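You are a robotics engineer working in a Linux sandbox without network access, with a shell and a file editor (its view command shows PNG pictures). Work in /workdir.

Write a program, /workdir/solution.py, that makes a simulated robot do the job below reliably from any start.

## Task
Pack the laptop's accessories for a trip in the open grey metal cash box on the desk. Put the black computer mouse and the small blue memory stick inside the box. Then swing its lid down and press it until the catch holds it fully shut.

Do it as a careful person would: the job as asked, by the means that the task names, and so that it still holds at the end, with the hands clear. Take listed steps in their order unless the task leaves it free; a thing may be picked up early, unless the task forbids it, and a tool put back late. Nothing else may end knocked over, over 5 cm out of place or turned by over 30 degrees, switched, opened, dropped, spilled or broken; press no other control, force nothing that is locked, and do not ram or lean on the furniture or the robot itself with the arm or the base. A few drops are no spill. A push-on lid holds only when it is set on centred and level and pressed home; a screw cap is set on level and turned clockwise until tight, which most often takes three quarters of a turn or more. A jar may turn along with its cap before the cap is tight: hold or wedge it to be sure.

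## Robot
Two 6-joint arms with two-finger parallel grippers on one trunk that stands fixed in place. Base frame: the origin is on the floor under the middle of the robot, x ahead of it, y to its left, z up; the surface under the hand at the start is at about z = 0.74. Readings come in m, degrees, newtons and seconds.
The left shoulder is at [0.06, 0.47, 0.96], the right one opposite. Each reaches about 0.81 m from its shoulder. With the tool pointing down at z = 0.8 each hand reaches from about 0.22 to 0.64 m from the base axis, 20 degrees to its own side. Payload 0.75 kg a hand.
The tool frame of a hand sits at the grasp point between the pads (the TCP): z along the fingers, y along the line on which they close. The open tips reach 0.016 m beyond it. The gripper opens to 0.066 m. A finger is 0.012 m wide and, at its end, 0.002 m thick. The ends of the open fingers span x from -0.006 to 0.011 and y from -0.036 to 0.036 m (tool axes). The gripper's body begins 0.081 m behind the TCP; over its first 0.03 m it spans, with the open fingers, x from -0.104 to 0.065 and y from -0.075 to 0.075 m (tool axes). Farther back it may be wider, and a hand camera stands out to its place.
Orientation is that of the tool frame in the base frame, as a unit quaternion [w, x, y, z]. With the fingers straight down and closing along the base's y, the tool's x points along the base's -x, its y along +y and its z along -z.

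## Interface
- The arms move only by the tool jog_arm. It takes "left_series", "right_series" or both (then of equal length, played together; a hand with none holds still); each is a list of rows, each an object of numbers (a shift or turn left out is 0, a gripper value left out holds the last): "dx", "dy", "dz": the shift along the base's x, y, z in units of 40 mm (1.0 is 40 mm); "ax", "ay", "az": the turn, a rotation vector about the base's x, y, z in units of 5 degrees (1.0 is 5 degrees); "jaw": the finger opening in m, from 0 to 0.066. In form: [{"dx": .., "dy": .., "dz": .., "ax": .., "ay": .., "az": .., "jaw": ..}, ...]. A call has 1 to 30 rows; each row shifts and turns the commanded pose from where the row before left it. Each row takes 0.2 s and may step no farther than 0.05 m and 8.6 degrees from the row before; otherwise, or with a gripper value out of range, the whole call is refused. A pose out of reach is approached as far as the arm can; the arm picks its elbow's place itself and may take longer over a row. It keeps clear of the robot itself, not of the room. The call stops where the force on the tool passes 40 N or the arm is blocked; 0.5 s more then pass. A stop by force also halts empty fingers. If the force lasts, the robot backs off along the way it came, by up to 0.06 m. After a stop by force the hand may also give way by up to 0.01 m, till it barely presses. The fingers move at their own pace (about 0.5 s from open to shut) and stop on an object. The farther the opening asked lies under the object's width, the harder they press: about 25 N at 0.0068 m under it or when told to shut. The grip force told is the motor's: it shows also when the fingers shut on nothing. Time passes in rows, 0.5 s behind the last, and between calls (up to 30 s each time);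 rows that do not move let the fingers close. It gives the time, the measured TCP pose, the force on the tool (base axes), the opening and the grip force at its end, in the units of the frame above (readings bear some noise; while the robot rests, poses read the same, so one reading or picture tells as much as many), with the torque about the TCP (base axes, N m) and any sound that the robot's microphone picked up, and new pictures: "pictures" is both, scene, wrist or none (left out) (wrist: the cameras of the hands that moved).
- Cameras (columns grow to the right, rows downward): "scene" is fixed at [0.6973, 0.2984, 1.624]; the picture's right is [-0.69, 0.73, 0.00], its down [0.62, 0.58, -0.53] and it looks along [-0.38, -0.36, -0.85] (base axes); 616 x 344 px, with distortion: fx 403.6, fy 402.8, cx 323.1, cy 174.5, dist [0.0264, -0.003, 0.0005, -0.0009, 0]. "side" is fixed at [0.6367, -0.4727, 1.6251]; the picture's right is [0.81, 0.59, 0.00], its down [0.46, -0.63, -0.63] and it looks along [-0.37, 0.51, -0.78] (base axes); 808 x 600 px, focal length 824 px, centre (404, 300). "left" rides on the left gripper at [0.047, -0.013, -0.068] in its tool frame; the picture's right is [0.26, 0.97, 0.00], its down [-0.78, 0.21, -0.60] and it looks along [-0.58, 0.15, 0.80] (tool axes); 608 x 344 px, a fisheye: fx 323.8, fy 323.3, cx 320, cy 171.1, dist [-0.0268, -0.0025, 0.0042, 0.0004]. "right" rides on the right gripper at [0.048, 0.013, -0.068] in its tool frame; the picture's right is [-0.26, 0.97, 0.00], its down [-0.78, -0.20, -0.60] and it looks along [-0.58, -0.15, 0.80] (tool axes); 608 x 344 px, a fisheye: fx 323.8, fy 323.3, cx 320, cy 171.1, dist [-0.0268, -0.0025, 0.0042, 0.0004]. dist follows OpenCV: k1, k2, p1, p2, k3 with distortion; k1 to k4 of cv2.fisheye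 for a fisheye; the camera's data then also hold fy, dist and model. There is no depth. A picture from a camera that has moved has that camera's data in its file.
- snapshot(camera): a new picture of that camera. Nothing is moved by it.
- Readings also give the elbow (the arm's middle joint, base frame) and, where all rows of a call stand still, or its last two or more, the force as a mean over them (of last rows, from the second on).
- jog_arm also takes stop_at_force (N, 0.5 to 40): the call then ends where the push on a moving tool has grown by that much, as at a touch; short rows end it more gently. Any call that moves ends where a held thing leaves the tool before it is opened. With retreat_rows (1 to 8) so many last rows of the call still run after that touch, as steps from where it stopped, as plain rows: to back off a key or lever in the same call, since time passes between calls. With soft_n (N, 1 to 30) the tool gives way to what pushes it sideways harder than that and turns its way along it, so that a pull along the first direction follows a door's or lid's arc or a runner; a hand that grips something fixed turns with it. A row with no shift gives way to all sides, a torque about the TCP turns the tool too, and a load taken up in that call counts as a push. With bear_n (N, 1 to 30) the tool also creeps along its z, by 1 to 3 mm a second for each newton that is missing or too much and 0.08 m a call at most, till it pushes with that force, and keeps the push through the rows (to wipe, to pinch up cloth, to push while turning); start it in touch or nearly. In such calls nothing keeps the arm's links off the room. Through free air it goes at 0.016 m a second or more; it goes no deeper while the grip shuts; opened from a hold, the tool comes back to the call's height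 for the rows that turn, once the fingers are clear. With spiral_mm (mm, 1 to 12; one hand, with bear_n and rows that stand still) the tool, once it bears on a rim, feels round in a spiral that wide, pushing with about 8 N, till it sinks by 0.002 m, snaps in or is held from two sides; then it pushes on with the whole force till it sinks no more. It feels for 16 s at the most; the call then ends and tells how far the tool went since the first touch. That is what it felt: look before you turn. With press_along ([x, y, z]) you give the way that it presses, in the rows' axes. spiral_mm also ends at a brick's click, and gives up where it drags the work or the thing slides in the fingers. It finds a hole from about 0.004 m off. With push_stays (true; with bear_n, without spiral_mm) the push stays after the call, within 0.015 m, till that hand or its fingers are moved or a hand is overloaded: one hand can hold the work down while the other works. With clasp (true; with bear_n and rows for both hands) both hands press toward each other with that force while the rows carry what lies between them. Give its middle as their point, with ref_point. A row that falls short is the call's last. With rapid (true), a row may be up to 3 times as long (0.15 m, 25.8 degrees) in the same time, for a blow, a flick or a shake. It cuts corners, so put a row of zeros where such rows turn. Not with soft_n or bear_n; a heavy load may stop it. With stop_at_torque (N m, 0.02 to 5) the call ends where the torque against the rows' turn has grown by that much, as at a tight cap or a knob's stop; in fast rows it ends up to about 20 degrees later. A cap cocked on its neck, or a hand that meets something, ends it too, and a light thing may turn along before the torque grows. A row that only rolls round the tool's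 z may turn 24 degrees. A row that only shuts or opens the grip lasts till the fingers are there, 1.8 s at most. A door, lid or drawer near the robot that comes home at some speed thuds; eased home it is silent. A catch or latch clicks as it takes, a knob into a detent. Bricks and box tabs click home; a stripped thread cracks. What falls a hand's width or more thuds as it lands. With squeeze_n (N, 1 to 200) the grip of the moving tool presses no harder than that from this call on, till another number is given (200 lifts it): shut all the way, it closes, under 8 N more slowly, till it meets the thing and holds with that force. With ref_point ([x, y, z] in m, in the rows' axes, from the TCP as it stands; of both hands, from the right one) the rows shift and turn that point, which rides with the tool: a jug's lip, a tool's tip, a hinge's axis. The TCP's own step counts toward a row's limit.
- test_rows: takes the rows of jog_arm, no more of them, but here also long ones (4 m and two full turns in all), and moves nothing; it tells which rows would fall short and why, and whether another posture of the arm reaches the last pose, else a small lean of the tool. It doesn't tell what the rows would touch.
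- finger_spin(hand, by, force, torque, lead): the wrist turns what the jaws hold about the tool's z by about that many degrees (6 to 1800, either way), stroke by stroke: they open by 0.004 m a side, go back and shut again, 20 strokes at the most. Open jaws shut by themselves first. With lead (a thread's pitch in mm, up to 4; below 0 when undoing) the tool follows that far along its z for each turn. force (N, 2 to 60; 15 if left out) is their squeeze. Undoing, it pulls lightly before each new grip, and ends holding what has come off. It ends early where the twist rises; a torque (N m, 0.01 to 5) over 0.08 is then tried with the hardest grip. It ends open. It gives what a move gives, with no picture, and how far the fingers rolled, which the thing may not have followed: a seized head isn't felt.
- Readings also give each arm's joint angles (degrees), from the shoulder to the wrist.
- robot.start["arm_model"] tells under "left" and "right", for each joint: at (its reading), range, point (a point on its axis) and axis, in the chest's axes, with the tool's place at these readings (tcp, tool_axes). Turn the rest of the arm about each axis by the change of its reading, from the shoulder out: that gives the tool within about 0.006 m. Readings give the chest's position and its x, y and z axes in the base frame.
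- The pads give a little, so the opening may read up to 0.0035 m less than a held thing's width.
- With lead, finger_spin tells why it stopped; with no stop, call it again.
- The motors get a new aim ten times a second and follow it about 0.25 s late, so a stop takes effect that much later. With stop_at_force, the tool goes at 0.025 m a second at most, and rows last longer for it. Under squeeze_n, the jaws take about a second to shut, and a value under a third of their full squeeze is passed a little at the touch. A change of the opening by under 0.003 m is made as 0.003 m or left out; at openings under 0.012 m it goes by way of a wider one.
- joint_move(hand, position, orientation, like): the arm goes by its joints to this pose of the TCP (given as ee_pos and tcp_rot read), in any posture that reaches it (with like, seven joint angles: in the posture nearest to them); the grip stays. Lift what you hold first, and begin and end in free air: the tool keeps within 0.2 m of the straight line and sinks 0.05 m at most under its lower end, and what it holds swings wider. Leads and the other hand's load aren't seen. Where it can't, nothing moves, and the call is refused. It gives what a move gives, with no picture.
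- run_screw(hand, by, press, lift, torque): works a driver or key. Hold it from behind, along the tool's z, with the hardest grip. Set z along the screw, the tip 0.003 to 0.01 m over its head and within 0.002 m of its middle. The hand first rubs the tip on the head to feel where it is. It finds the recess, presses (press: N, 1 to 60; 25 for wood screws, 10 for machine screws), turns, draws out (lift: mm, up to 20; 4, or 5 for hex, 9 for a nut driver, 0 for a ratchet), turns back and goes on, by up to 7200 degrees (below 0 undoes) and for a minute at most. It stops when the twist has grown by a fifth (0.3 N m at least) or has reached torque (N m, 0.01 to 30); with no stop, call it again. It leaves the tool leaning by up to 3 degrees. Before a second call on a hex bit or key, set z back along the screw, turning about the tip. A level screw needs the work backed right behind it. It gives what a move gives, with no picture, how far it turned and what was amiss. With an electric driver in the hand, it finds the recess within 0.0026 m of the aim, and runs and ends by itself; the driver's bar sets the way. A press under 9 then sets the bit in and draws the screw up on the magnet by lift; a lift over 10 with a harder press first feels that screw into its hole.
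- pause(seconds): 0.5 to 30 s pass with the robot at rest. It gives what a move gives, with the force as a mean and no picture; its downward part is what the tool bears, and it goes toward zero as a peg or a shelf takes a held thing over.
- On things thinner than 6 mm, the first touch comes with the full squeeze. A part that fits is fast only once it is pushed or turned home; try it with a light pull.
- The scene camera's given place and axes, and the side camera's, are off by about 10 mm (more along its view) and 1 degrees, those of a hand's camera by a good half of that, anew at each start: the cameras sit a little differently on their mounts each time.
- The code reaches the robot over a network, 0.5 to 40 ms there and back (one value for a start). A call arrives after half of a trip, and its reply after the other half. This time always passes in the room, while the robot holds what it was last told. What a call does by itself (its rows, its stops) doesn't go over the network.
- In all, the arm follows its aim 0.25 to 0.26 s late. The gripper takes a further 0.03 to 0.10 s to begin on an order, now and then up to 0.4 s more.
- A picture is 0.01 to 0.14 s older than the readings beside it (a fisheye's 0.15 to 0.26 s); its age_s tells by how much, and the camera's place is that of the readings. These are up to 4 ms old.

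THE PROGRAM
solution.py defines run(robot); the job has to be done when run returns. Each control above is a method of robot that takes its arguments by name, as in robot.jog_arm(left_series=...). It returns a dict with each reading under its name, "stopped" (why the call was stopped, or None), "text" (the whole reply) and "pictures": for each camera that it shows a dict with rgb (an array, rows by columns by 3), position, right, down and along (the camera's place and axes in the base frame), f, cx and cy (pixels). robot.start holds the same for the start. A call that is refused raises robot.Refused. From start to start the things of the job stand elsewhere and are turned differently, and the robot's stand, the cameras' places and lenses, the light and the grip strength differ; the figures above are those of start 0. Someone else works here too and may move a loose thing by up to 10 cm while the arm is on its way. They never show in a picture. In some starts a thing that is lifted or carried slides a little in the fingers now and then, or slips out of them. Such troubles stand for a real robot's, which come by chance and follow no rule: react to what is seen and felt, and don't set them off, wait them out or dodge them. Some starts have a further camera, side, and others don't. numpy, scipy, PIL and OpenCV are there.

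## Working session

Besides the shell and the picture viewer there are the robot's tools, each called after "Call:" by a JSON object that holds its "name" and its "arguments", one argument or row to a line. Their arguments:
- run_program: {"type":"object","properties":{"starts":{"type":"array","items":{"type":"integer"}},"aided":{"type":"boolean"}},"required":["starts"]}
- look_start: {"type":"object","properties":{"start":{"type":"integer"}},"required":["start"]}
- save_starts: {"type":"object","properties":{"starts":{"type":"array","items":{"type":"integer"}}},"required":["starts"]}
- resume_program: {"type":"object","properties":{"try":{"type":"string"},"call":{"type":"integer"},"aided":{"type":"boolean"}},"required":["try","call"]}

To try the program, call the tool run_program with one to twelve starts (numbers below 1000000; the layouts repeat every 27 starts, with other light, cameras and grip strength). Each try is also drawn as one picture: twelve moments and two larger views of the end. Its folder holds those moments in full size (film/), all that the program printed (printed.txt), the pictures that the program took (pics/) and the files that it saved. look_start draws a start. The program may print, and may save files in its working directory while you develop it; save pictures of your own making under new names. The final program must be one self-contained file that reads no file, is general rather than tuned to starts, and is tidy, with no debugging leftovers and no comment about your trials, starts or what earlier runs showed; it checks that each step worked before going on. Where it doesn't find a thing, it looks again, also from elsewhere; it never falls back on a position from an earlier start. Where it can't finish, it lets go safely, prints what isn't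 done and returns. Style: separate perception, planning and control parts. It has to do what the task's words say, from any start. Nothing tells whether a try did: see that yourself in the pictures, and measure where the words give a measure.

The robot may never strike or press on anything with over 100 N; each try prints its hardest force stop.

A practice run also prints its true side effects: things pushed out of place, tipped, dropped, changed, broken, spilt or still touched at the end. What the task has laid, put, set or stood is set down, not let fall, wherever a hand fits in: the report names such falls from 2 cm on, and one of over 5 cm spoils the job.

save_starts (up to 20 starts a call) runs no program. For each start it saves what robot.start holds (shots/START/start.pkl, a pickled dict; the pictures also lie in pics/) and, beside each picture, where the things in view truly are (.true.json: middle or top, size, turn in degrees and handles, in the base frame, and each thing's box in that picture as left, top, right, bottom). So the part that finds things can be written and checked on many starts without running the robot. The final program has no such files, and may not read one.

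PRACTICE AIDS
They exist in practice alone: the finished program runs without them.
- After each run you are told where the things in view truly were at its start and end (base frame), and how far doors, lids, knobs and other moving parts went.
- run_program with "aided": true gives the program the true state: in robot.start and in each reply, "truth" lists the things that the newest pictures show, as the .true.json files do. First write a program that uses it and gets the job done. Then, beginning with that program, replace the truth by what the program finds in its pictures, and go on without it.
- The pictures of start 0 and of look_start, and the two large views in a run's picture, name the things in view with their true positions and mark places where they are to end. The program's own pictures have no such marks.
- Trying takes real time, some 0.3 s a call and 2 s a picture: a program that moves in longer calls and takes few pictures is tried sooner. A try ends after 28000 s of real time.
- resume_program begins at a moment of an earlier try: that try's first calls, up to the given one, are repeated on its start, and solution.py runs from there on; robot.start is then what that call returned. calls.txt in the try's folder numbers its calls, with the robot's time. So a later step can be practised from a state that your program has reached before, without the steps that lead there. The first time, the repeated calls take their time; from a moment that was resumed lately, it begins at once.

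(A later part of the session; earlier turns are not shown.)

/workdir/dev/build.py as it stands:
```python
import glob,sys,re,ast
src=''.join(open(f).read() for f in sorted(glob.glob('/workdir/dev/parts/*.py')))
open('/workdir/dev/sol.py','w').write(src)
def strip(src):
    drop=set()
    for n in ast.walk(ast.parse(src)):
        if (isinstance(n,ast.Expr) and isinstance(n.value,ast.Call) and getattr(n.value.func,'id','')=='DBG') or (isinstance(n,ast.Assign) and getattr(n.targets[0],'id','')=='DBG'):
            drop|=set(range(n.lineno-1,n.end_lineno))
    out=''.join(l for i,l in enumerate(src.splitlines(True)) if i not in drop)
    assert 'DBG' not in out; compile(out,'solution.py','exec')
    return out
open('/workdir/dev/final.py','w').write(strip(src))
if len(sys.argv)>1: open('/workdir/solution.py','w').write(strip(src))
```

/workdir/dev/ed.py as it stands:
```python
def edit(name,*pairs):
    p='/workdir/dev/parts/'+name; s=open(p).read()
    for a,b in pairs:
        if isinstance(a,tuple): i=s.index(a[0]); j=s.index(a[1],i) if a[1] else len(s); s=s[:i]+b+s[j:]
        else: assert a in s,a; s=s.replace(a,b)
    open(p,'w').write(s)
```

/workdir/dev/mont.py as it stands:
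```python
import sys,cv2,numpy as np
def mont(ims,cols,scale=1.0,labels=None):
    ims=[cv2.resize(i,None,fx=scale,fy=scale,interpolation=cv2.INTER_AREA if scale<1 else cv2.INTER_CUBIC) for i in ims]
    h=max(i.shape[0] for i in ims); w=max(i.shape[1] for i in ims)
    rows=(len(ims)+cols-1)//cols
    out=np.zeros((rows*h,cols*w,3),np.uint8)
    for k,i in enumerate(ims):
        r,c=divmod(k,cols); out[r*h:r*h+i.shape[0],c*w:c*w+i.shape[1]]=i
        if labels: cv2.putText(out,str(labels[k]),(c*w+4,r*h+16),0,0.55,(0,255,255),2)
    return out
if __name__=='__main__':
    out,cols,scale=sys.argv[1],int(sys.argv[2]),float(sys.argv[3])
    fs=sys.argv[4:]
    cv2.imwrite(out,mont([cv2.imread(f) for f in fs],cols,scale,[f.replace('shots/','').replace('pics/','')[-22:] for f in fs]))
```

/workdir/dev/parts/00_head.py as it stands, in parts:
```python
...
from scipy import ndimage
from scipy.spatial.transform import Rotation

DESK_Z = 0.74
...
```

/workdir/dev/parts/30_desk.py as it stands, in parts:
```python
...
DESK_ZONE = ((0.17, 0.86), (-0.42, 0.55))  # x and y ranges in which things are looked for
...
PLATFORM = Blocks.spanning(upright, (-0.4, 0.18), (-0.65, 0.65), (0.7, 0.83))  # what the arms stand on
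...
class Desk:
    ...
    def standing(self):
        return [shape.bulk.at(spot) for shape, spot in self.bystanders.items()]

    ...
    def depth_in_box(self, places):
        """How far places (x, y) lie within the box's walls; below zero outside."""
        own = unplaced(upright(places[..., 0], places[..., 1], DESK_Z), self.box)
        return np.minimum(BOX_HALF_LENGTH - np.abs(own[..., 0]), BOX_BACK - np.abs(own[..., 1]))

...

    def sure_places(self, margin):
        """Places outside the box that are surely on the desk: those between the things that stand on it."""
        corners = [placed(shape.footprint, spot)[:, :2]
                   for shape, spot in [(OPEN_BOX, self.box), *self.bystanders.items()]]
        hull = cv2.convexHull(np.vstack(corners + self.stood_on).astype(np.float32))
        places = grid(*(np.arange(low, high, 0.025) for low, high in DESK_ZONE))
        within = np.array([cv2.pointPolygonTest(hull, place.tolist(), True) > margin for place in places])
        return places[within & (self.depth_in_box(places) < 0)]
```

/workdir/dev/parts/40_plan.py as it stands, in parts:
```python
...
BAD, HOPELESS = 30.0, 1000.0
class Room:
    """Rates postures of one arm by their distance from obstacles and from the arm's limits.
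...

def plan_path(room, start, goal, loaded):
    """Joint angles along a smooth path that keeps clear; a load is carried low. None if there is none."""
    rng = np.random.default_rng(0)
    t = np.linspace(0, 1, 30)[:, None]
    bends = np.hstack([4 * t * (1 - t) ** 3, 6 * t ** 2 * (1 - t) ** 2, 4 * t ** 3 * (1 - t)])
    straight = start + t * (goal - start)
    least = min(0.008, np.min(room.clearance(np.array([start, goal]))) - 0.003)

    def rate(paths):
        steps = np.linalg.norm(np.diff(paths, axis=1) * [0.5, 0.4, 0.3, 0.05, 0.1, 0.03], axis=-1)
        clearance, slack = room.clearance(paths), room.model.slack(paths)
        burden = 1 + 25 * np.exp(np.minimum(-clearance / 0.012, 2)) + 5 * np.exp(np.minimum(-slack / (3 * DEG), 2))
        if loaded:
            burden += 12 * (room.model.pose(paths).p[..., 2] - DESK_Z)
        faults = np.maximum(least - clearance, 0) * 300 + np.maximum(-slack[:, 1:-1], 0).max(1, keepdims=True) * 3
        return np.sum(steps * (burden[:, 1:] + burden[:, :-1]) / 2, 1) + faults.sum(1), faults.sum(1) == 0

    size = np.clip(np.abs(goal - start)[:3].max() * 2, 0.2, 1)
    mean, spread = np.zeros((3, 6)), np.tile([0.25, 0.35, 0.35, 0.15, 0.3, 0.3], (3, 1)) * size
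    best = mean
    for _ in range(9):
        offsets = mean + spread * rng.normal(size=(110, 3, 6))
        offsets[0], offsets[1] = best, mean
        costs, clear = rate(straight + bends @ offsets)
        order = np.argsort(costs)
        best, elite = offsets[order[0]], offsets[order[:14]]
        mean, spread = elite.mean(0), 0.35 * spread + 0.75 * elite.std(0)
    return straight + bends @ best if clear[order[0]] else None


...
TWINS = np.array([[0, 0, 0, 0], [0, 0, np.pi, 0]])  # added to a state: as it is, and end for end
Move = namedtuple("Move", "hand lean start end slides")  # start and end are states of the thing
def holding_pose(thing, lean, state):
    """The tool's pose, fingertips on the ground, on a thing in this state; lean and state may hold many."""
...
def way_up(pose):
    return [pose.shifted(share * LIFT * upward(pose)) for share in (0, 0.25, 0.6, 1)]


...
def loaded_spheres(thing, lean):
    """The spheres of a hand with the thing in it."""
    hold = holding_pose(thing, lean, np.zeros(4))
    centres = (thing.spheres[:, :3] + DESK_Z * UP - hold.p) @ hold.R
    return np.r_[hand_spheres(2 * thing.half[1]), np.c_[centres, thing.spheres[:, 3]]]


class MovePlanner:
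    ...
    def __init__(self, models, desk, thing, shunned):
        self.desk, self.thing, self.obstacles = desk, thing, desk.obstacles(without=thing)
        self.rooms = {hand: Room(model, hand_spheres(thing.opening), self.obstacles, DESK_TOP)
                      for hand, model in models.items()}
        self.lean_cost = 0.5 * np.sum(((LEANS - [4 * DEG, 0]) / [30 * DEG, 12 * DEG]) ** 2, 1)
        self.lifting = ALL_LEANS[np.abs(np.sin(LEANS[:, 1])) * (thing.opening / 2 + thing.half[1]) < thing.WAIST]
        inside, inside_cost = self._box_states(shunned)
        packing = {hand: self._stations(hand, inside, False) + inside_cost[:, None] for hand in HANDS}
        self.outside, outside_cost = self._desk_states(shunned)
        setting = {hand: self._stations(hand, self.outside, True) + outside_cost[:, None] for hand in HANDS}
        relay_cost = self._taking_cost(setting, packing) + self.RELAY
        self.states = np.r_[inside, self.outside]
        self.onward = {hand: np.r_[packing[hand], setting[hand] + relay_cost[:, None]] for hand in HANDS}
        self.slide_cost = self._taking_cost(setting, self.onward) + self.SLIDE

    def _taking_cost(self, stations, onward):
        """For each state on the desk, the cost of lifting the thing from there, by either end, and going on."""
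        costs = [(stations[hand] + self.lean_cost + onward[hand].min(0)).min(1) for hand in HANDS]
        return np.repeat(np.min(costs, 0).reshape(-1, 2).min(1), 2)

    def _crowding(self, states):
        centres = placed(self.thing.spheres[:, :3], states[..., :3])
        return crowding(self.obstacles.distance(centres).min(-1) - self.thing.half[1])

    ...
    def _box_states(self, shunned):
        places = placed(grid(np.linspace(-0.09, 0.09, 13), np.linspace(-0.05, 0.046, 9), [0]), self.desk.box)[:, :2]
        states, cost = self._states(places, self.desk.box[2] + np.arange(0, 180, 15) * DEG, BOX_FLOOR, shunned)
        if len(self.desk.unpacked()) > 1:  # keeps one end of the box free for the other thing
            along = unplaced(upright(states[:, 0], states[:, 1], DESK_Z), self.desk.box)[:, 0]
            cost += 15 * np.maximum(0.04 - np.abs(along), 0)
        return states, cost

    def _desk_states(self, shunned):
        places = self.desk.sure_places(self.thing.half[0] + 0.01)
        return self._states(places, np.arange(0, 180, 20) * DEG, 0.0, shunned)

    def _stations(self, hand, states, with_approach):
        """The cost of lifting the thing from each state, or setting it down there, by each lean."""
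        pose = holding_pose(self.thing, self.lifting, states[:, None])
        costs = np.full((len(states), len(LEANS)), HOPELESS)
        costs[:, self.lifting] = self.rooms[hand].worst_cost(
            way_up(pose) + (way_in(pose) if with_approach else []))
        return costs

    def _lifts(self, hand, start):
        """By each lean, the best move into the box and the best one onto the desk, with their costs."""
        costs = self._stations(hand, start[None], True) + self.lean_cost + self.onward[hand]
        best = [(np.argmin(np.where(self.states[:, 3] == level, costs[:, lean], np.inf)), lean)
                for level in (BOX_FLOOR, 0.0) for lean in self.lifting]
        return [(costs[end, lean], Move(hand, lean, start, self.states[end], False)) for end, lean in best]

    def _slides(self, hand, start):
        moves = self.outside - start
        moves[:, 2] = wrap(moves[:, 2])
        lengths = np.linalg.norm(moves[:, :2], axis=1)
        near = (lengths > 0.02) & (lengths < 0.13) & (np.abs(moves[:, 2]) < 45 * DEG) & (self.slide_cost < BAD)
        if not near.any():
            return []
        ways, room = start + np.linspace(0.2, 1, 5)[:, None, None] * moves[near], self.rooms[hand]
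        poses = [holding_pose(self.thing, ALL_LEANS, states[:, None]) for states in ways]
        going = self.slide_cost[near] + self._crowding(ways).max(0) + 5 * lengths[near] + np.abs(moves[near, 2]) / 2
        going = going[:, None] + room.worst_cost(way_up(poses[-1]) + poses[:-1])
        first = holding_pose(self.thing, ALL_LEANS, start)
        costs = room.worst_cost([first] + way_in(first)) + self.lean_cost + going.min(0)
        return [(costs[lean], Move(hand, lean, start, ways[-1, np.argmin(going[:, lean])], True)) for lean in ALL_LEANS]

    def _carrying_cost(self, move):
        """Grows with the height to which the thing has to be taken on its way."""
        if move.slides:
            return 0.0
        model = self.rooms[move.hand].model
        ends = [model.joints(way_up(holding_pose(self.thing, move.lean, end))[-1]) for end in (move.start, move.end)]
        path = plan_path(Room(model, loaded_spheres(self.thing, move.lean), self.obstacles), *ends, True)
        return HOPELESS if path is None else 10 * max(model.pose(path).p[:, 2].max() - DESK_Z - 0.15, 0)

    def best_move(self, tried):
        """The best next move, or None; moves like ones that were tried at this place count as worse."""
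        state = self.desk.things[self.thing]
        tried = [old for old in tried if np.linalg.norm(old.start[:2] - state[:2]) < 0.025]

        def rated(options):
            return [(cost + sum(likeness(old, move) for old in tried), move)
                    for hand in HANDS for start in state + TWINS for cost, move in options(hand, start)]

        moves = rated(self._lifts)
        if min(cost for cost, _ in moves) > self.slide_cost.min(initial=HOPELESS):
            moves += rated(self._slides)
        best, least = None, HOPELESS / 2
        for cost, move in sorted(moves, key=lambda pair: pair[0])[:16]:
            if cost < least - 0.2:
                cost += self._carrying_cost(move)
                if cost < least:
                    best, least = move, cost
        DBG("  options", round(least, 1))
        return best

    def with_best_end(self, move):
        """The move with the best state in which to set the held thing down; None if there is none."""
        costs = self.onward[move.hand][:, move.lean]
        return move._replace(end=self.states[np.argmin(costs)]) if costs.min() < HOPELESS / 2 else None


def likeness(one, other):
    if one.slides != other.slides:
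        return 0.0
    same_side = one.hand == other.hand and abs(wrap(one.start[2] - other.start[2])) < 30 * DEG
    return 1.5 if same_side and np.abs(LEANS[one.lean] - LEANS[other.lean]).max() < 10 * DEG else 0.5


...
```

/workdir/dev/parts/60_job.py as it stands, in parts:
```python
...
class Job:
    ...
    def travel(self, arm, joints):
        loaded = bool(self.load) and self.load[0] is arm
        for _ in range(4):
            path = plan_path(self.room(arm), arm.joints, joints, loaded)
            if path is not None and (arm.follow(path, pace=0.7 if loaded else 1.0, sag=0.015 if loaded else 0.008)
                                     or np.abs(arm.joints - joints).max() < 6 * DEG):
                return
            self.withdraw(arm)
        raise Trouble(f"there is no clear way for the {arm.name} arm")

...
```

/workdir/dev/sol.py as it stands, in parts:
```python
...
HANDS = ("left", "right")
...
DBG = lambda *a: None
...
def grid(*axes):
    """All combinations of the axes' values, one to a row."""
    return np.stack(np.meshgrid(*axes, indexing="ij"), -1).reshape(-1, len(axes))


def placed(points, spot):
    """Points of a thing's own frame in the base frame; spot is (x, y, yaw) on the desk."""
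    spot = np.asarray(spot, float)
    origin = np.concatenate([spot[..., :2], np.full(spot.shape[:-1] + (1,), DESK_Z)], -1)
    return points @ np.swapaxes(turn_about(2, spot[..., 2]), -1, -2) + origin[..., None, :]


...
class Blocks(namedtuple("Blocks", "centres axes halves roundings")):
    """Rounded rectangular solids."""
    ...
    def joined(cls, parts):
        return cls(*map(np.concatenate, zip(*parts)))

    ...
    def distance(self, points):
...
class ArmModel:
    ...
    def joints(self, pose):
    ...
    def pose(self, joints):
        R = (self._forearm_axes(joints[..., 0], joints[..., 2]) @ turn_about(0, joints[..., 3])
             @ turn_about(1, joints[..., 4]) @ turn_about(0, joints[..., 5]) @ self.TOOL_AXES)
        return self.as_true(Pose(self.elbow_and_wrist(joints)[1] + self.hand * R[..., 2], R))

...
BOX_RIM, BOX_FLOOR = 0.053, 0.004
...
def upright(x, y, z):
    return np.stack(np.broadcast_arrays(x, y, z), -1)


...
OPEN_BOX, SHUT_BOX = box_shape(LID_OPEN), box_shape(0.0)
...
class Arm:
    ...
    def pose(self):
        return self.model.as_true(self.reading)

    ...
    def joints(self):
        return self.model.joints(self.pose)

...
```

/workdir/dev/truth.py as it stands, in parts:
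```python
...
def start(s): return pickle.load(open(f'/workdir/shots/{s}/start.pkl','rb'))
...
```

View /workdir/pics/log.png

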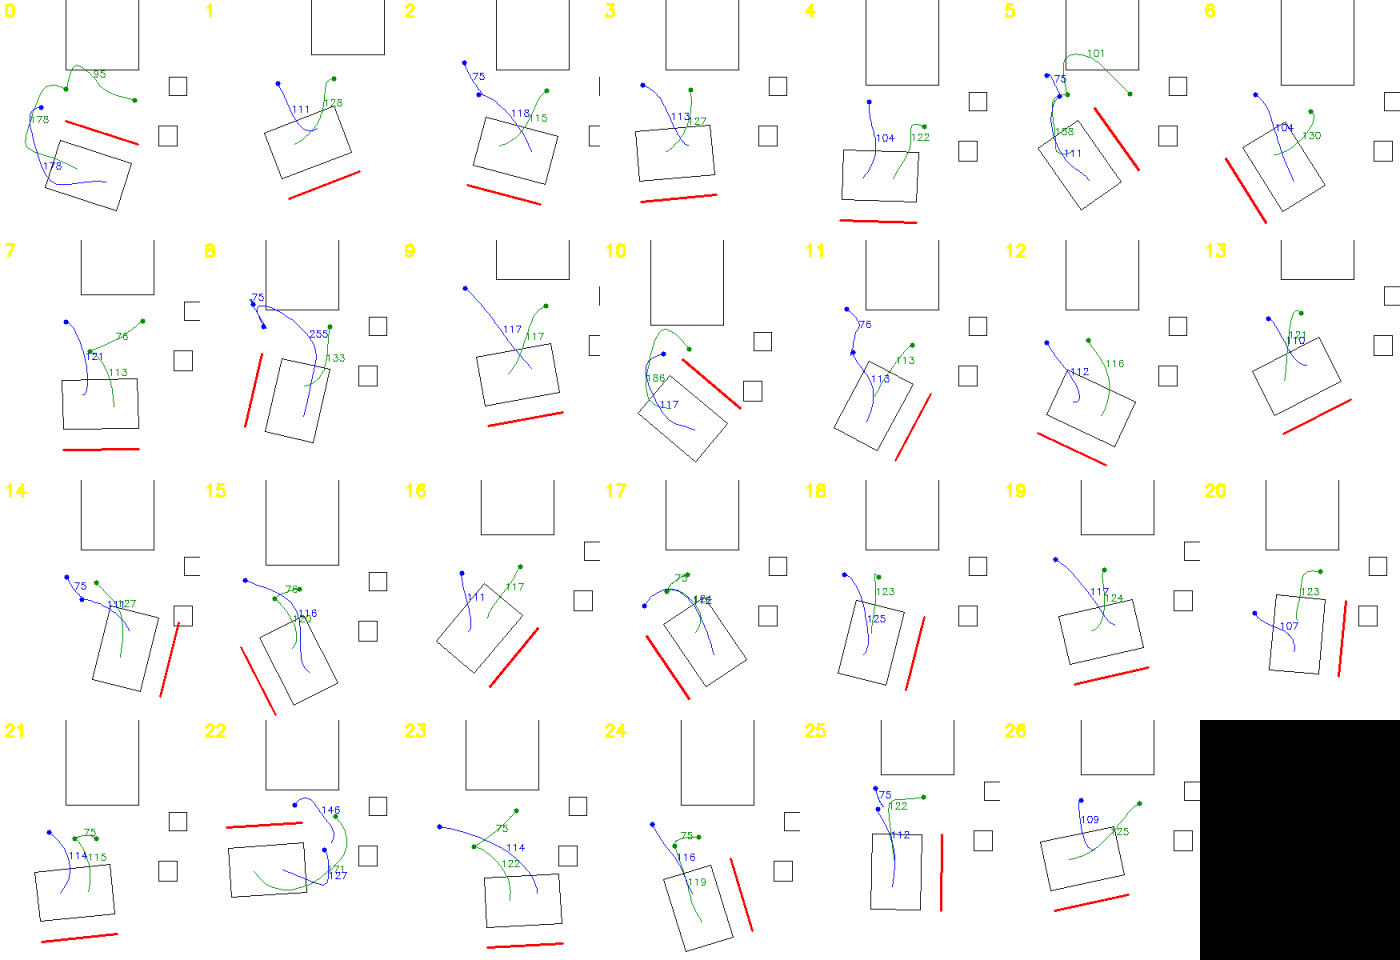

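```bash
cd /workdir; grep -v "feel left" runs/020_start184/dbg.txt | cut -c1-200 | head -56; grep -h "box check" runs/019*/dbg.txt runs/020*/dbg.txt | wc -l; for d in runs/019* runs/020*; do echo -n "${d##*_}: "; grep "box check" $d/dbg.txt | sed -E 's/.*\(array\(\[([^]]*)\]\).*/[\1]/' | tr -s ' ' | tr '\n' ' '; echo; done
```

```text
[18] survey [ 0.324 -0.073  0.065] {'laptop': array([0.438, 0.361, 4.704]), 'mug': array([0.682, 0.126, 0.098]), 'phone stand': array([ 0.652, -0.03 ,  4.705]), 'computer mouse': array([0.56 , 0.118, 
[18]   options 15.1
[18] computer mouse [0.56  0.118 2.738 0.   ] left [-16.  -9.] 337
[22]   close [-1.5 14.6 -0.   0. ] support 1.00
[25] PRINT Trying again: the computer mouse is not where it was expected.
[29]   search 0 [(array([0.474, 0.071]), np.float64(1.0)), (array([0.482, 0.069]), np.float64(1.0)), (array([ 0.545, -0.348]), np.float64(0.6))]
[29]   options 15.5
[29] computer mouse [0.481 0.07  2.593 0.   ] left [-40.  18.] 329
[32]   close [18.9 -5.   3.8  0. ] support 1.00
[35]   close [-1.7  1.8  3.3  0. ] support 1.00
[37]   close [-3.5  4.2  1.   0. ] support 1.00
[53]   touch short -3.4
[54]  slide [-0.024  0.059 -0.638  0.   ]
[55]    skim err [-1.1  0.6 -1.1] trail 5.6 0.0592 [11.6, -6.3, 0.0]
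[56]    skim err [-2.   6.9 -1.2] trail 5.1 0.0592 [11.0, -7.3, 0.0]
[57]    skim err [ 2.1 10.9 -1.7] trail 5.5 0.0588 [10.6, -9.2, 0.1]
[58]    skim err [ 3.4 12.6 -2.5] trail 5.8 0.0581 [8.1, -11.6, -0.4]
[59]    skim err [ 2.5 10.2 -2.6] trail 5.1 0.0581 [3.9, -9.2, 1.6]
[60]    skim err [-1.8  6.8 -3.3] trail 5.7 0.0581 [7.0, -11.9, 0.6]
[61]    skim err [-2.3  5.6 -3.7] trail 5.4 0.0581 [5.3, -9.5, 2.8]
[62]    skim err [-1.8  4.9 -4. ] trail 5.3 0.0581 [-2.5, -3.3, 1.0]
[63]    skim err [-2.2  2.8 -4.4] trail 5.4 0.0581 [-7.0, 3.1, 6.9]
[64]    skim err [-1.3  5.1 -5. ] trail 5.6 0.0581 [-13.1, 4.3, 7.4]
[65]    skim err [-1.   7.4 -5.4] trail 5.4 0.0581 [-13.0, 5.0, 6.9]
[69]   close [-1.  -6.8  3.1  0. ] support 0.72
[69]   options 6.1
[69] computer mouse [0.469 0.123 5.29  0.   ] left [-24.   0.] 303
[73]   close [-4.9 17.1 -5.9  0. ] support 0.98
[76]   close [-2.3  2.2  1.1  0. ] support 0.89
[76]   options 5.6
[76] computer mouse [0.462 0.143 5.206 0.   ] left [-8.  0.] 298
[79]   close [-0.5 -5.6 -0.5  0. ] support 1.00
[81]   close [-1.3  3.1  0.4  0. ] support 1.00
[84]   close [-0.   2.2 -0.6  0. ] support 1.00
[97]   touch short 2.0
[99]   grip 0.0588
[102]   lift 11 0.0588
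[104]   lift 76 0.0588
[104]  to [ 2.790e-01 -7.800e-02  5.825e+00  4.000e-03] in box
[109]   box check (array([ -6.8, -10.2,  -2.6]), array([0.6]))
[109]  to [ 2.72e-01 -8.60e-02  5.78e+00  4.00e-03] in box
[113]   box check (array([ 4.6,  0.3, -0.6]), array([0.76]))
[124]   rests short 4.0 0.0588
[128]   close [ 4.   2.8 -3.3  0. ] support 1.00
[128]   options 9.8
[128] memory stick [0.404 0.127 1.959 0.   ] left [24.  9.] 112
[133]   close [ 0.5 13.8  3.2  0. ] support 1.00
[135]   close [2.  0.8 1.  0. ] support 1.00
[138]   close [ 0.9 -1.4 -0.7  0. ] support 1.00
[152]   touch short -2.4
[154]   grip 0.017
[157]   lift 12 0.017
[158]   lift 69 0.017
[158]  to [0.545 0.03  1.396 0.   ] relay
[161]   box check (array([ 7.5,  0.3, -1. ]), array([0.69]))
[173]   rests short 3.0 0.017
91
start140: [-0.1, -0.2, -0.1] [-0.5, -0.7, -0. ] [-0.5, -0.4, 0. ] [-0.8, -0.3, 0.1] [-0.3, 0. , 0. ] [ 0. , -1.9, -0.1] [-2. , -1.6, -0.2] 
start143: [ 0.4, 1.5, -0.1] [ 0.1, -3.8, -0.1] [-0.2, -0.5, -0.1] [ 1. , 1.5, -0.1] [ 0. , 1.7, -0.1] [0.8, 0.8, 0.3] 
start155: [-0.1, -1.5, -0.1] [ 0.8, -1.8, -0.2] [-0.3, -2.5, -0.2] [-0. , -3.4, -0.3] [-2.2, -0. , -0.2] 
start157: [-0.5, -0.7, -0.1] [-0.7, -0.7, -0.3] [ 0.4, 0.6, -0.1] [-0.4, 0.1, -0.5] [-0.6, -0.1, -0. ] [-0.5, -1.1, -0. ] [-0.5, -1.7, 0. ] 
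start159: [-0.4, 1.2, 0.1] [-0.8, 0.7, -0. ] [0.2, 0.3, 0. ] [-0.3, 1.6, 0.1] [ 1.1, 0.2, -0.1] [-1.7, 3.8, 0.3] 
start160: [0.1, 1.5, 0.1] [ 0.7, -2.3, -0. ] [-0.5, -2.7, -0.2] [ 0.1, -1.8, -0.1] [ 1. , -0.1, 0.3] 
start135: [ 0. , -0.4, 0.2] [-0.4, -1. , 0. ] [-0.1, -0.1, 0.1] [-0.8, -2.6, 0.1] [-0.7, -1.3, 1. ] [-1.1, 0.9, 0.2] 
start141: [-0.3, -1.3, -0. ] [-0. , -3.4, -0.1] [-0.2, -2.2, -0.1] [-0.6, -2.1, -0.3] [ 4.4, -11.2, 0.2] 
start145: [-1.1, 0.3, -0.1] [-0.4, -0.7, 0.1] [-1.1, -2.7, 0.2] [ 0.1, -0.7, -0. ] [0.2, 0.5, 0.4] [-2.8, -5.8, 0.1] 
start146: [ 1. , -1.4, 0.1] [ 0.6, -3.7, 0. ] [-1.1, -1.2, 0.1] [-0.9, -6.3, 0. ] [-3.6, -0.7, -0.1] 
start148: [ 0.8, -1.5, 0.3] [-0.1, -0.9, 0.7] [ 0.7, -0. , 0.1] [ 2.1, -3. , 0.5] [-2.7, -1.6, 0.3] 
start149: [-0.9, -1.3, 0. ] [ 1.3, -3.8, 0. ] [-0.1, -3.8, 0.1] [ 0.7, -2.6, -0. ] 
start150: [ 0. , 0.1, -0.7] [-0.2, -0.2, -0.1] [-0.4, 0.3, 0.1] [-1.1, -2.2, -0.3] [-0.1, 0.5, -0. ] [-7.2, -9.3, 0. ] 
start152: [-0.1, 0.5, 0. ] [-0.2, -0. , -0.6] [-1.3, -0.1, -0.3] [ 0.7, -0.7, 0.3] [3.4, 3.7, 0.5] 
start170: [-0.2, -0.1, 0. ] [-0.1, -0.5, -0. ] [-0.2, 0. , 0.3] [-0.8, 0.9, 0. ] [-0.6, -0. , -0.1] [4.6, 5.7, 0.6] 
start184: [ -6.8, -10.2, -2.6] [ 4.6, 0.3, -0.6] [ 7.5, 0.3, -1. ] [ 4.3, 0.3, -0.8] [ 4.6, -0.2, -0.7] [ 4.7, 0.7, -0.5] [ 6.2, -4.4, -0.8] 
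```

```bash
cd /workdir/dev; python - <<'E'
from ed import edit
edit('00_head.py',("from scipy.spatial.transform import Rotation","from scipy.spatial import ConvexHull\nfrom scipy.spatial.transform import Rotation"))
edit('30_desk.py',
(('    def sure_places(',None),'''    def depth_on_desk(self, places):
        """How far places lie within the area that is surely desk: that between the things that stand on it."""
        corners = [placed(shape.footprint, spot)[:, :2]
                   for shape, spot in [(OPEN_BOX, self.box), *self.bystanders.items()]]
        sides = ConvexHull(np.vstack(corners + self.stood_on)).equations
        return -np.max(places[..., :2] @ sides[:, :2].T + sides[:, 2], -1)

    def sure_places(self, margin):
        places = grid(*(np.arange(low, high, 0.025) for low, high in DESK_ZONE))
        return places[(self.depth_on_desk(places) > margin) & (self.depth_in_box(places) < 0)]

    def risk_of_fall(self, points):
        """Grows with the height of a load, and where it could slip off the desk or onto a bystander."""
        below = upright(points[..., 0], points[..., 1], DESK_Z + 0.01)
        margin = np.minimum(self.depth_on_desk(points) + 0.03,
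                            Blocks.joined([PLATFORM] + self.standing()).distance(below))
        return 16 * (points[..., 2] - DESK_Z) + 10 * np.exp(-np.maximum(margin, -0.01) / 0.025)
'''))
edit('40_plan.py',
('''def plan_path(room, start, goal, loaded):
    """Joint angles along a smooth path that keeps clear; a load is carried low. None if there is none."""''',
'''def plan_path(room, start, goal, risk=None):
    """Joint angles along a smooth path that keeps clear and shuns the risk of places; None if there is none."""'''),
('''        if loaded:
            burden += 12 * (room.model.pose(paths).p[..., 2] - DESK_Z)
''','''        if risk:
            burden += risk(room.model.pose(paths).p)
'''),
(('    def _carrying_cost(','    def best_move('),'''    def _carrying_path(self, move):
        model = self.rooms[move.hand].model
        ends = [model.joints(way_up(holding_pose(self.thing, move.lean, end))[-1]) for end in (move.start, move.end)]
        room = Room(model, loaded_spheres(self.thing, move.lean), self.obstacles)
        return plan_path(room, *ends, self.desk.risk_of_fall)

    def _carrying_cost(self, move):
        """Grows where the thing has to be taken high, far or over unsafe ground."""
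        if move.slides:
            return 0.0
        path = self._carrying_path(move)
        if path is None:
            return HOPELESS
        points = self.rooms[move.hand].model.pose(path).p
        risk = self.desk.risk_of_fall(points[1:]) @ np.linalg.norm(np.diff(points, axis=0), axis=1)
        return max(0.7 * risk - 0.6, 0)

'''))
edit('60_job.py',("joints, loaded)\n","joints, self.desk.risk_of_fall if loaded else None)\n"))
E
python build.py; time OMP_NUM_THREADS=1 python t11.py
```

```text
0  cl h80 L245 cr h291 L645 mr h285 L674
1  cl h122 L287 ml h111 L234
2  cl h113 L261 ml h79 L125 mr h113 L274
3  cl h122 L271 ml h110 L270
4  cr h119 L246 mr h104 L284
5  cl h153 L315 cl h155 L314 ml h75 L83 mr h100 L319
6  slide cl h123 L231 mr h106 L320
7  cl h76 L201 cr h111 L224 ml h121 L338
8  cl h126 L250 ml h75 L117 mr h236 L574
9  cl h113 L274 ml h115 L366
10  slide cl h230 L552 mr h114 L350
11  cl h108 L221 ml h77 L182 mr h111 L290
12  cr h114 L279 mr h106 L272
13  cl h119 L260 ml h108 L230
14  cr h125 L295 ml h75 L99 mr h109 L211
15  cl h75 L85 cr h117 L214 mr h113 L386
16  cl h112 L218 ml h111 L226
17  cl h74 L87 cr h119 L221 mr h112 L376
18  cl h119 L212 ml h124 L323
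19  cl h118 L242 ml h113 L318
20  cl h122 L221 mr h106 L227
21  cl h75 L73 cr h113 L206 mr h116 L274
22  slide cl h158 L466 ml h136 L236 mr h133 L214
23  cl h75 L185 cr h119 L267 mr h109 L420
24  cl h75 L85 cr h114 L282 mr h114 L287
25  cl h122 L288 ml h75 L75 mr h112 L287
26  cl h121 L319 ml h107 L194
real	0m53.124s
user	1m35.070s
sys	0m2.909s
```

View /workdir/pics/log.png

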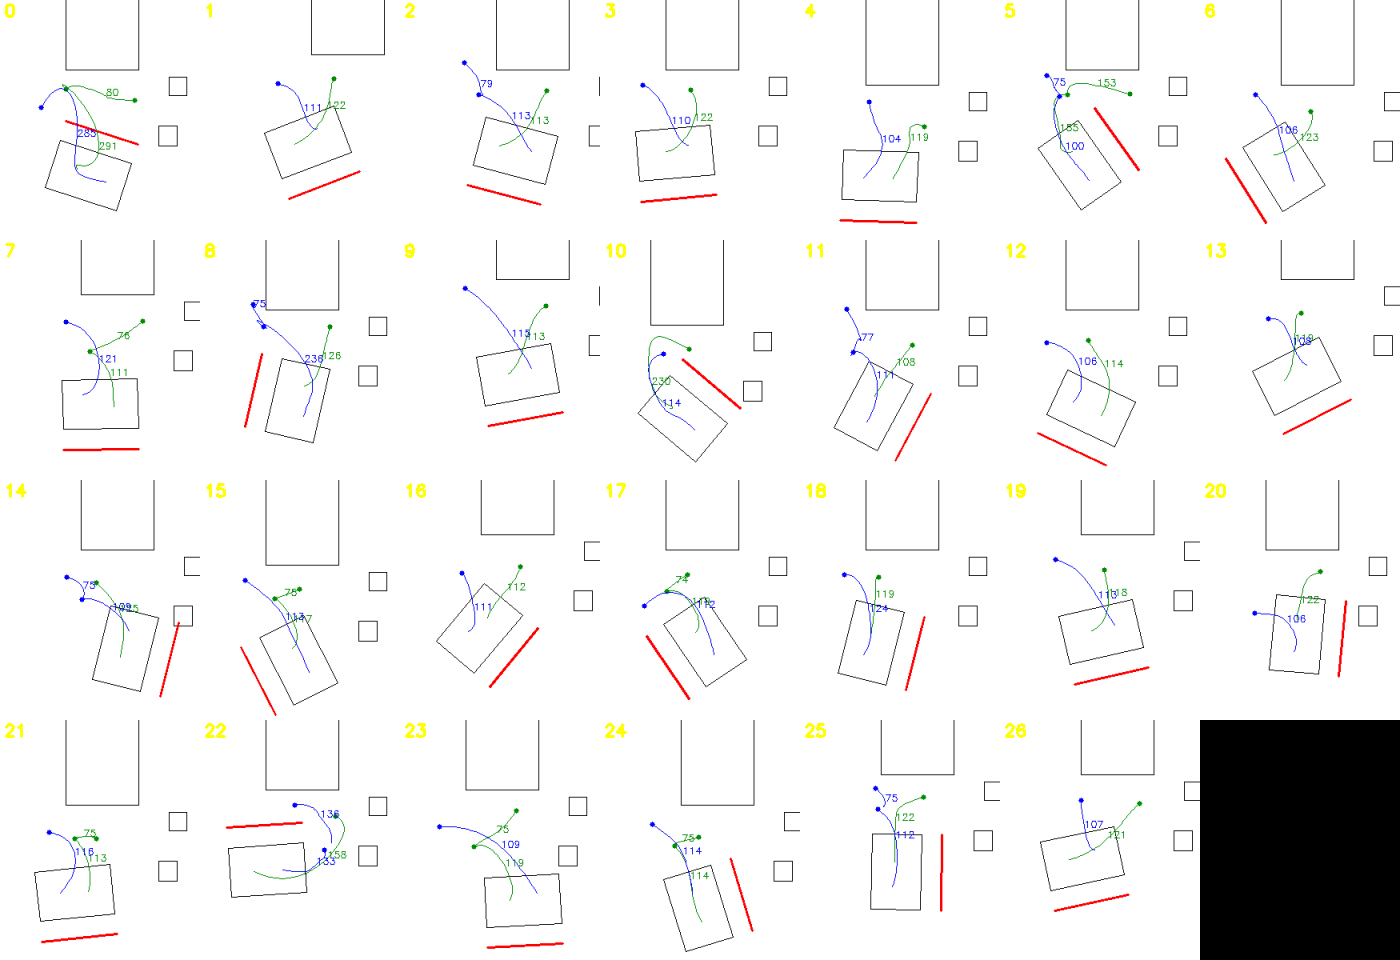

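```bash
cd /workdir/dev; python - <<'E'
from ed import edit
edit('30_desk.py',("return 16 * (points[..., 2] - DESK_Z) + 10 * np.exp(-np.maximum(margin, -0.01) / 0.025)","return 150 * (points[..., 2] - DESK_Z) ** 2 + 6 * np.exp(-np.maximum(margin, 0) / 0.025)"))
E
python build.py; time OMP_NUM_THREADS=1 python t11.py
```

```text
0  cl h83 L240 cr h134 L436 mr h149 L452
1  cl h120 L277 ml h102 L226
2  cl h106 L256 ml h75 L126 mr h105 L269
3  cl h112 L246 ml h105 L267
4  cr h110 L259 mr h98 L273
5  cl h128 L340 cl h135 L305 ml h75 L87 mr h99 L317
6  slide cl h116 L217 mr h101 L318
7  cl h76 L201 cr h106 L214 ml h108 L313
8  cl h117 L246 ml h75 L133 ml h75 L0 ml h75 L0 ml h75 L0
9  cl h109 L283 ml h106 L360
10  slide cl h149 L454 mr h105 L349
11  cl h106 L222 ml h76 L175 mr h104 L259
12  cr h109 L277 mr h100 L269
13  cl h113 L274 ml h98 L220
14  cr h116 L286 ml h75 L105 mr h100 L197
15  cl h75 L86 cr h111 L200 mr h104 L395
16  cl h108 L214 ml h102 L218
17  cl h74 L88 cr h111 L214 mr h104 L376
18  cl h110 L216 ml h108 L351
19  cl h109 L231 ml h105 L309
20  cl h114 L232 mr h100 L216
21  cl h75 L75 cr h106 L195 mr h104 L257
22  slide cl h153 L465 ml h96 L202 mr h105 L227
23  cl h75 L185 cr h113 L252 mr h105 L412
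24  cl h75 L91 cr h107 L275 mr h104 L281
25  cl h108 L307 ml h75 L72 mr h101 L274
26  cl h114 L314 ml h101 L206
real	0m59.935s
user	1m48.616s
sys	0m3.334s
```

View /workdir/pics/log.png

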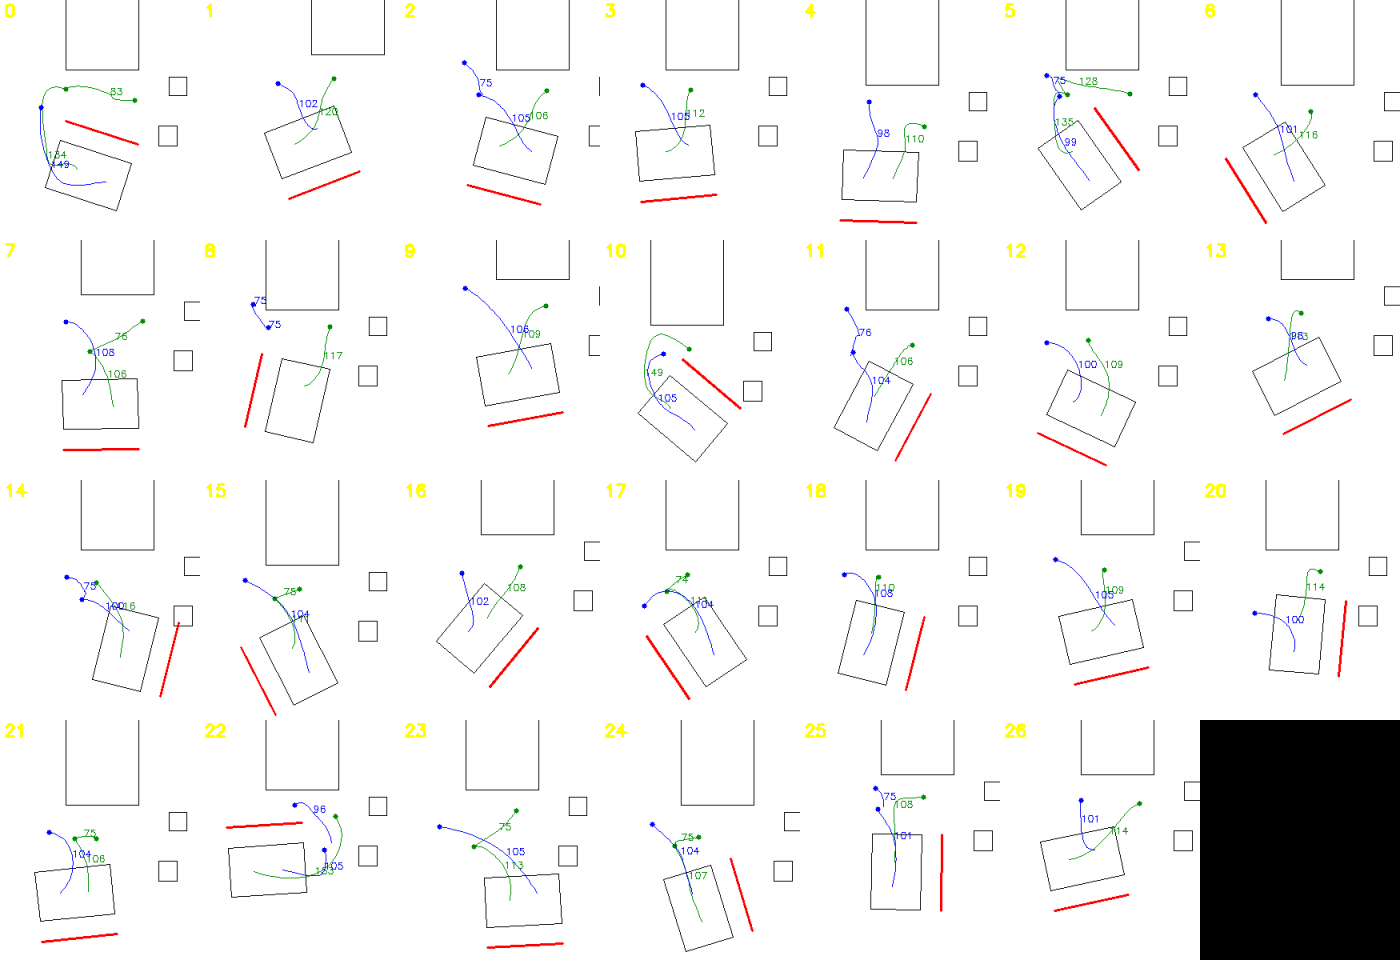

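```bash
cd /workdir/dev; python - <<'E'
from ed import edit
edit('40_plan.py',
(("        inside, inside_cost = self._box_states(shunned)","    def _crowding("),'''        inside, inside_cost = self._box_states(shunned)
        packing = {hand: self._stations(hand, inside, False) + inside_cost[:, None] for hand in HANDS}
        self.outside, outside_cost = self._desk_states(shunned)
        setting = {hand: self._stations(hand, self.outside, True) + outside_cost[:, None] for hand in HANDS}
        relay_costs = self._taking_costs(setting, packing) + self.RELAY
        self.states = np.r_[inside, self.outside]
        self.finisher = np.r_[np.full(len(inside), -1), relay_costs.argmin(0)]  # the hand that takes it on, if any
        self.onward = {hand: np.r_[packing[hand], setting[hand] + relay_costs.min(0)[:, None]] for hand in HANDS}
        self.slide_cost = self._taking_costs(setting, self.onward).min(0) + self.SLIDE

    def _taking_costs(self, stations, onward):
        """For each hand and state on the desk, the cost of lifting the thing there, by either end, and going on."""
        costs = np.array([(stations[hand] + self.lean_cost + onward[hand].min(0)).min(1) for hand in HANDS])
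        return np.repeat(costs.reshape(len(HANDS), -1, 2).min(2), 2, axis=1)

'''),
(("    def _lifts(","    def _slides("),'''    def _lifts(self, hand, start, finishers=(-1, 0, 1)):
        """By each lean, the best move into the box and the best ones onto the desk for either hand, with costs."""
        costs = self._stations(hand, start[None], True) + self.lean_cost + self.onward[hand]
        best = [(np.argmin(np.where(self.finisher == finisher, costs[:, lean], np.inf)), lean)
                for finisher in finishers for lean in self.lifting]
        return [(costs[end, lean], Move(hand, lean, start, self.states[end], False)) for end, lean in best]

'''),
(("    def _carrying_cost(","    def with_best_end("),'''    def _carrying_cost(self, move):
        """Grows where the thing has to be taken high, far or over unsafe ground."""
        if move.slides:
            return 0.0
        path = self._carrying_path(move)
        if path is None:
            return HOPELESS
        points = self.rooms[move.hand].model.pose(path).p
        return 0.6 * self.desk.risk_of_fall(points[1:]) @ np.linalg.norm(np.diff(points, axis=0), axis=1)

    def _later_carrying_cost(self, move):
        """The cost of carrying the thing from the end of the move into the box."""
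        if ends_in_box(move):
            return 0.0
        cost, last = min((option for hand in HANDS for start in move.end + TWINS
                          for option in self._lifts(hand, start, finishers=[-1])), key=lambda pair: pair[0])
        return min(self._carrying_cost(last), 5) if cost < BAD else 2.0

    def best_move(self, tried):
        """The best next move, or None. Moves like those tried at this place count as worse, and so do detours."""
        state = self.desk.things[self.thing]
        here = [old for old in tried if np.linalg.norm(old.start[:2] - state[:2]) < 0.025]

        def rated(options):
            return [(cost + sum(likeness(old, move) for old in here) + (0 if ends_in_box(move) else 0.3 * len(tried)),
                     move) for hand in HANDS for start in state + TWINS for cost, move in options(hand, start)]

        moves = rated(self._lifts)
        if min(cost for cost, _ in moves) > self.slide_cost.min(initial=HOPELESS):
            moves += rated(self._slides)
        best, least = None, HOPELESS / 2
        for cost, move in sorted(moves, key=lambda pair: pair[0])[:20]:
            if cost < least - 0.5:
                cost += self._carrying_cost(move) + self._later_carrying_cost(move)
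                if cost < least:
                    best, least = move, cost
        DBG("  options", round(least, 1))
        return best

'''),
("def likeness(one, other):",'''def ends_in_box(move):
    return move.end[3] == BOX_FLOOR


def likeness(one, other):'''))
E
python build.py; time OMP_NUM_THREADS=1 python t11.py
```

```text
0  cl h83 L240 cr h134 L436 mr h149 L452
1  cl h120 L277 ml h102 L226
2  cl h106 L256 ml h75 L126 mr h105 L269
3  cl h112 L246 ml h105 L267
4  cr h110 L259 mr h98 L273
5  cl h128 L340 cl h135 L305 ml h75 L87 mr h99 L317
6  slide cl h116 L217 mr h101 L318
7  cl h76 L201 cr h106 L214 ml h108 L313
8  cl h117 L246 ml h75 L133 mr h213 L561
9  cl h109 L283 ml h106 L360
10  slide cl h149 L454 mr h105 L349
11  cl h106 L222 ml h76 L175 mr h104 L259
12  cr h109 L277 mr h100 L269
13  cl h113 L274 ml h98 L220
14  cr h116 L286 ml h75 L105 mr h100 L197
15  cl h75 L86 cr h111 L200 mr h104 L395
16  cl h108 L214 ml h102 L218
17  cl h74 L88 cr h111 L214 mr h104 L376
18  cl h110 L216 ml h108 L351
19  cl h109 L231 ml h105 L309
20  cl h114 L232 mr h100 L216
21  cl h75 L75 cr h106 L195 mr h104 L257
22  slide cl h153 L465 ml h96 L202 mr h105 L227
23  cl h75 L185 cr h113 L252 mr h105 L412
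24  cl h75 L91 cr h107 L275 mr h104 L281
25  cl h108 L307 ml h75 L72 mr h101 L274
26  cl h114 L314 ml h101 L206
real	1m1.343s
user	1m55.247s
sys	0m3.039s
```

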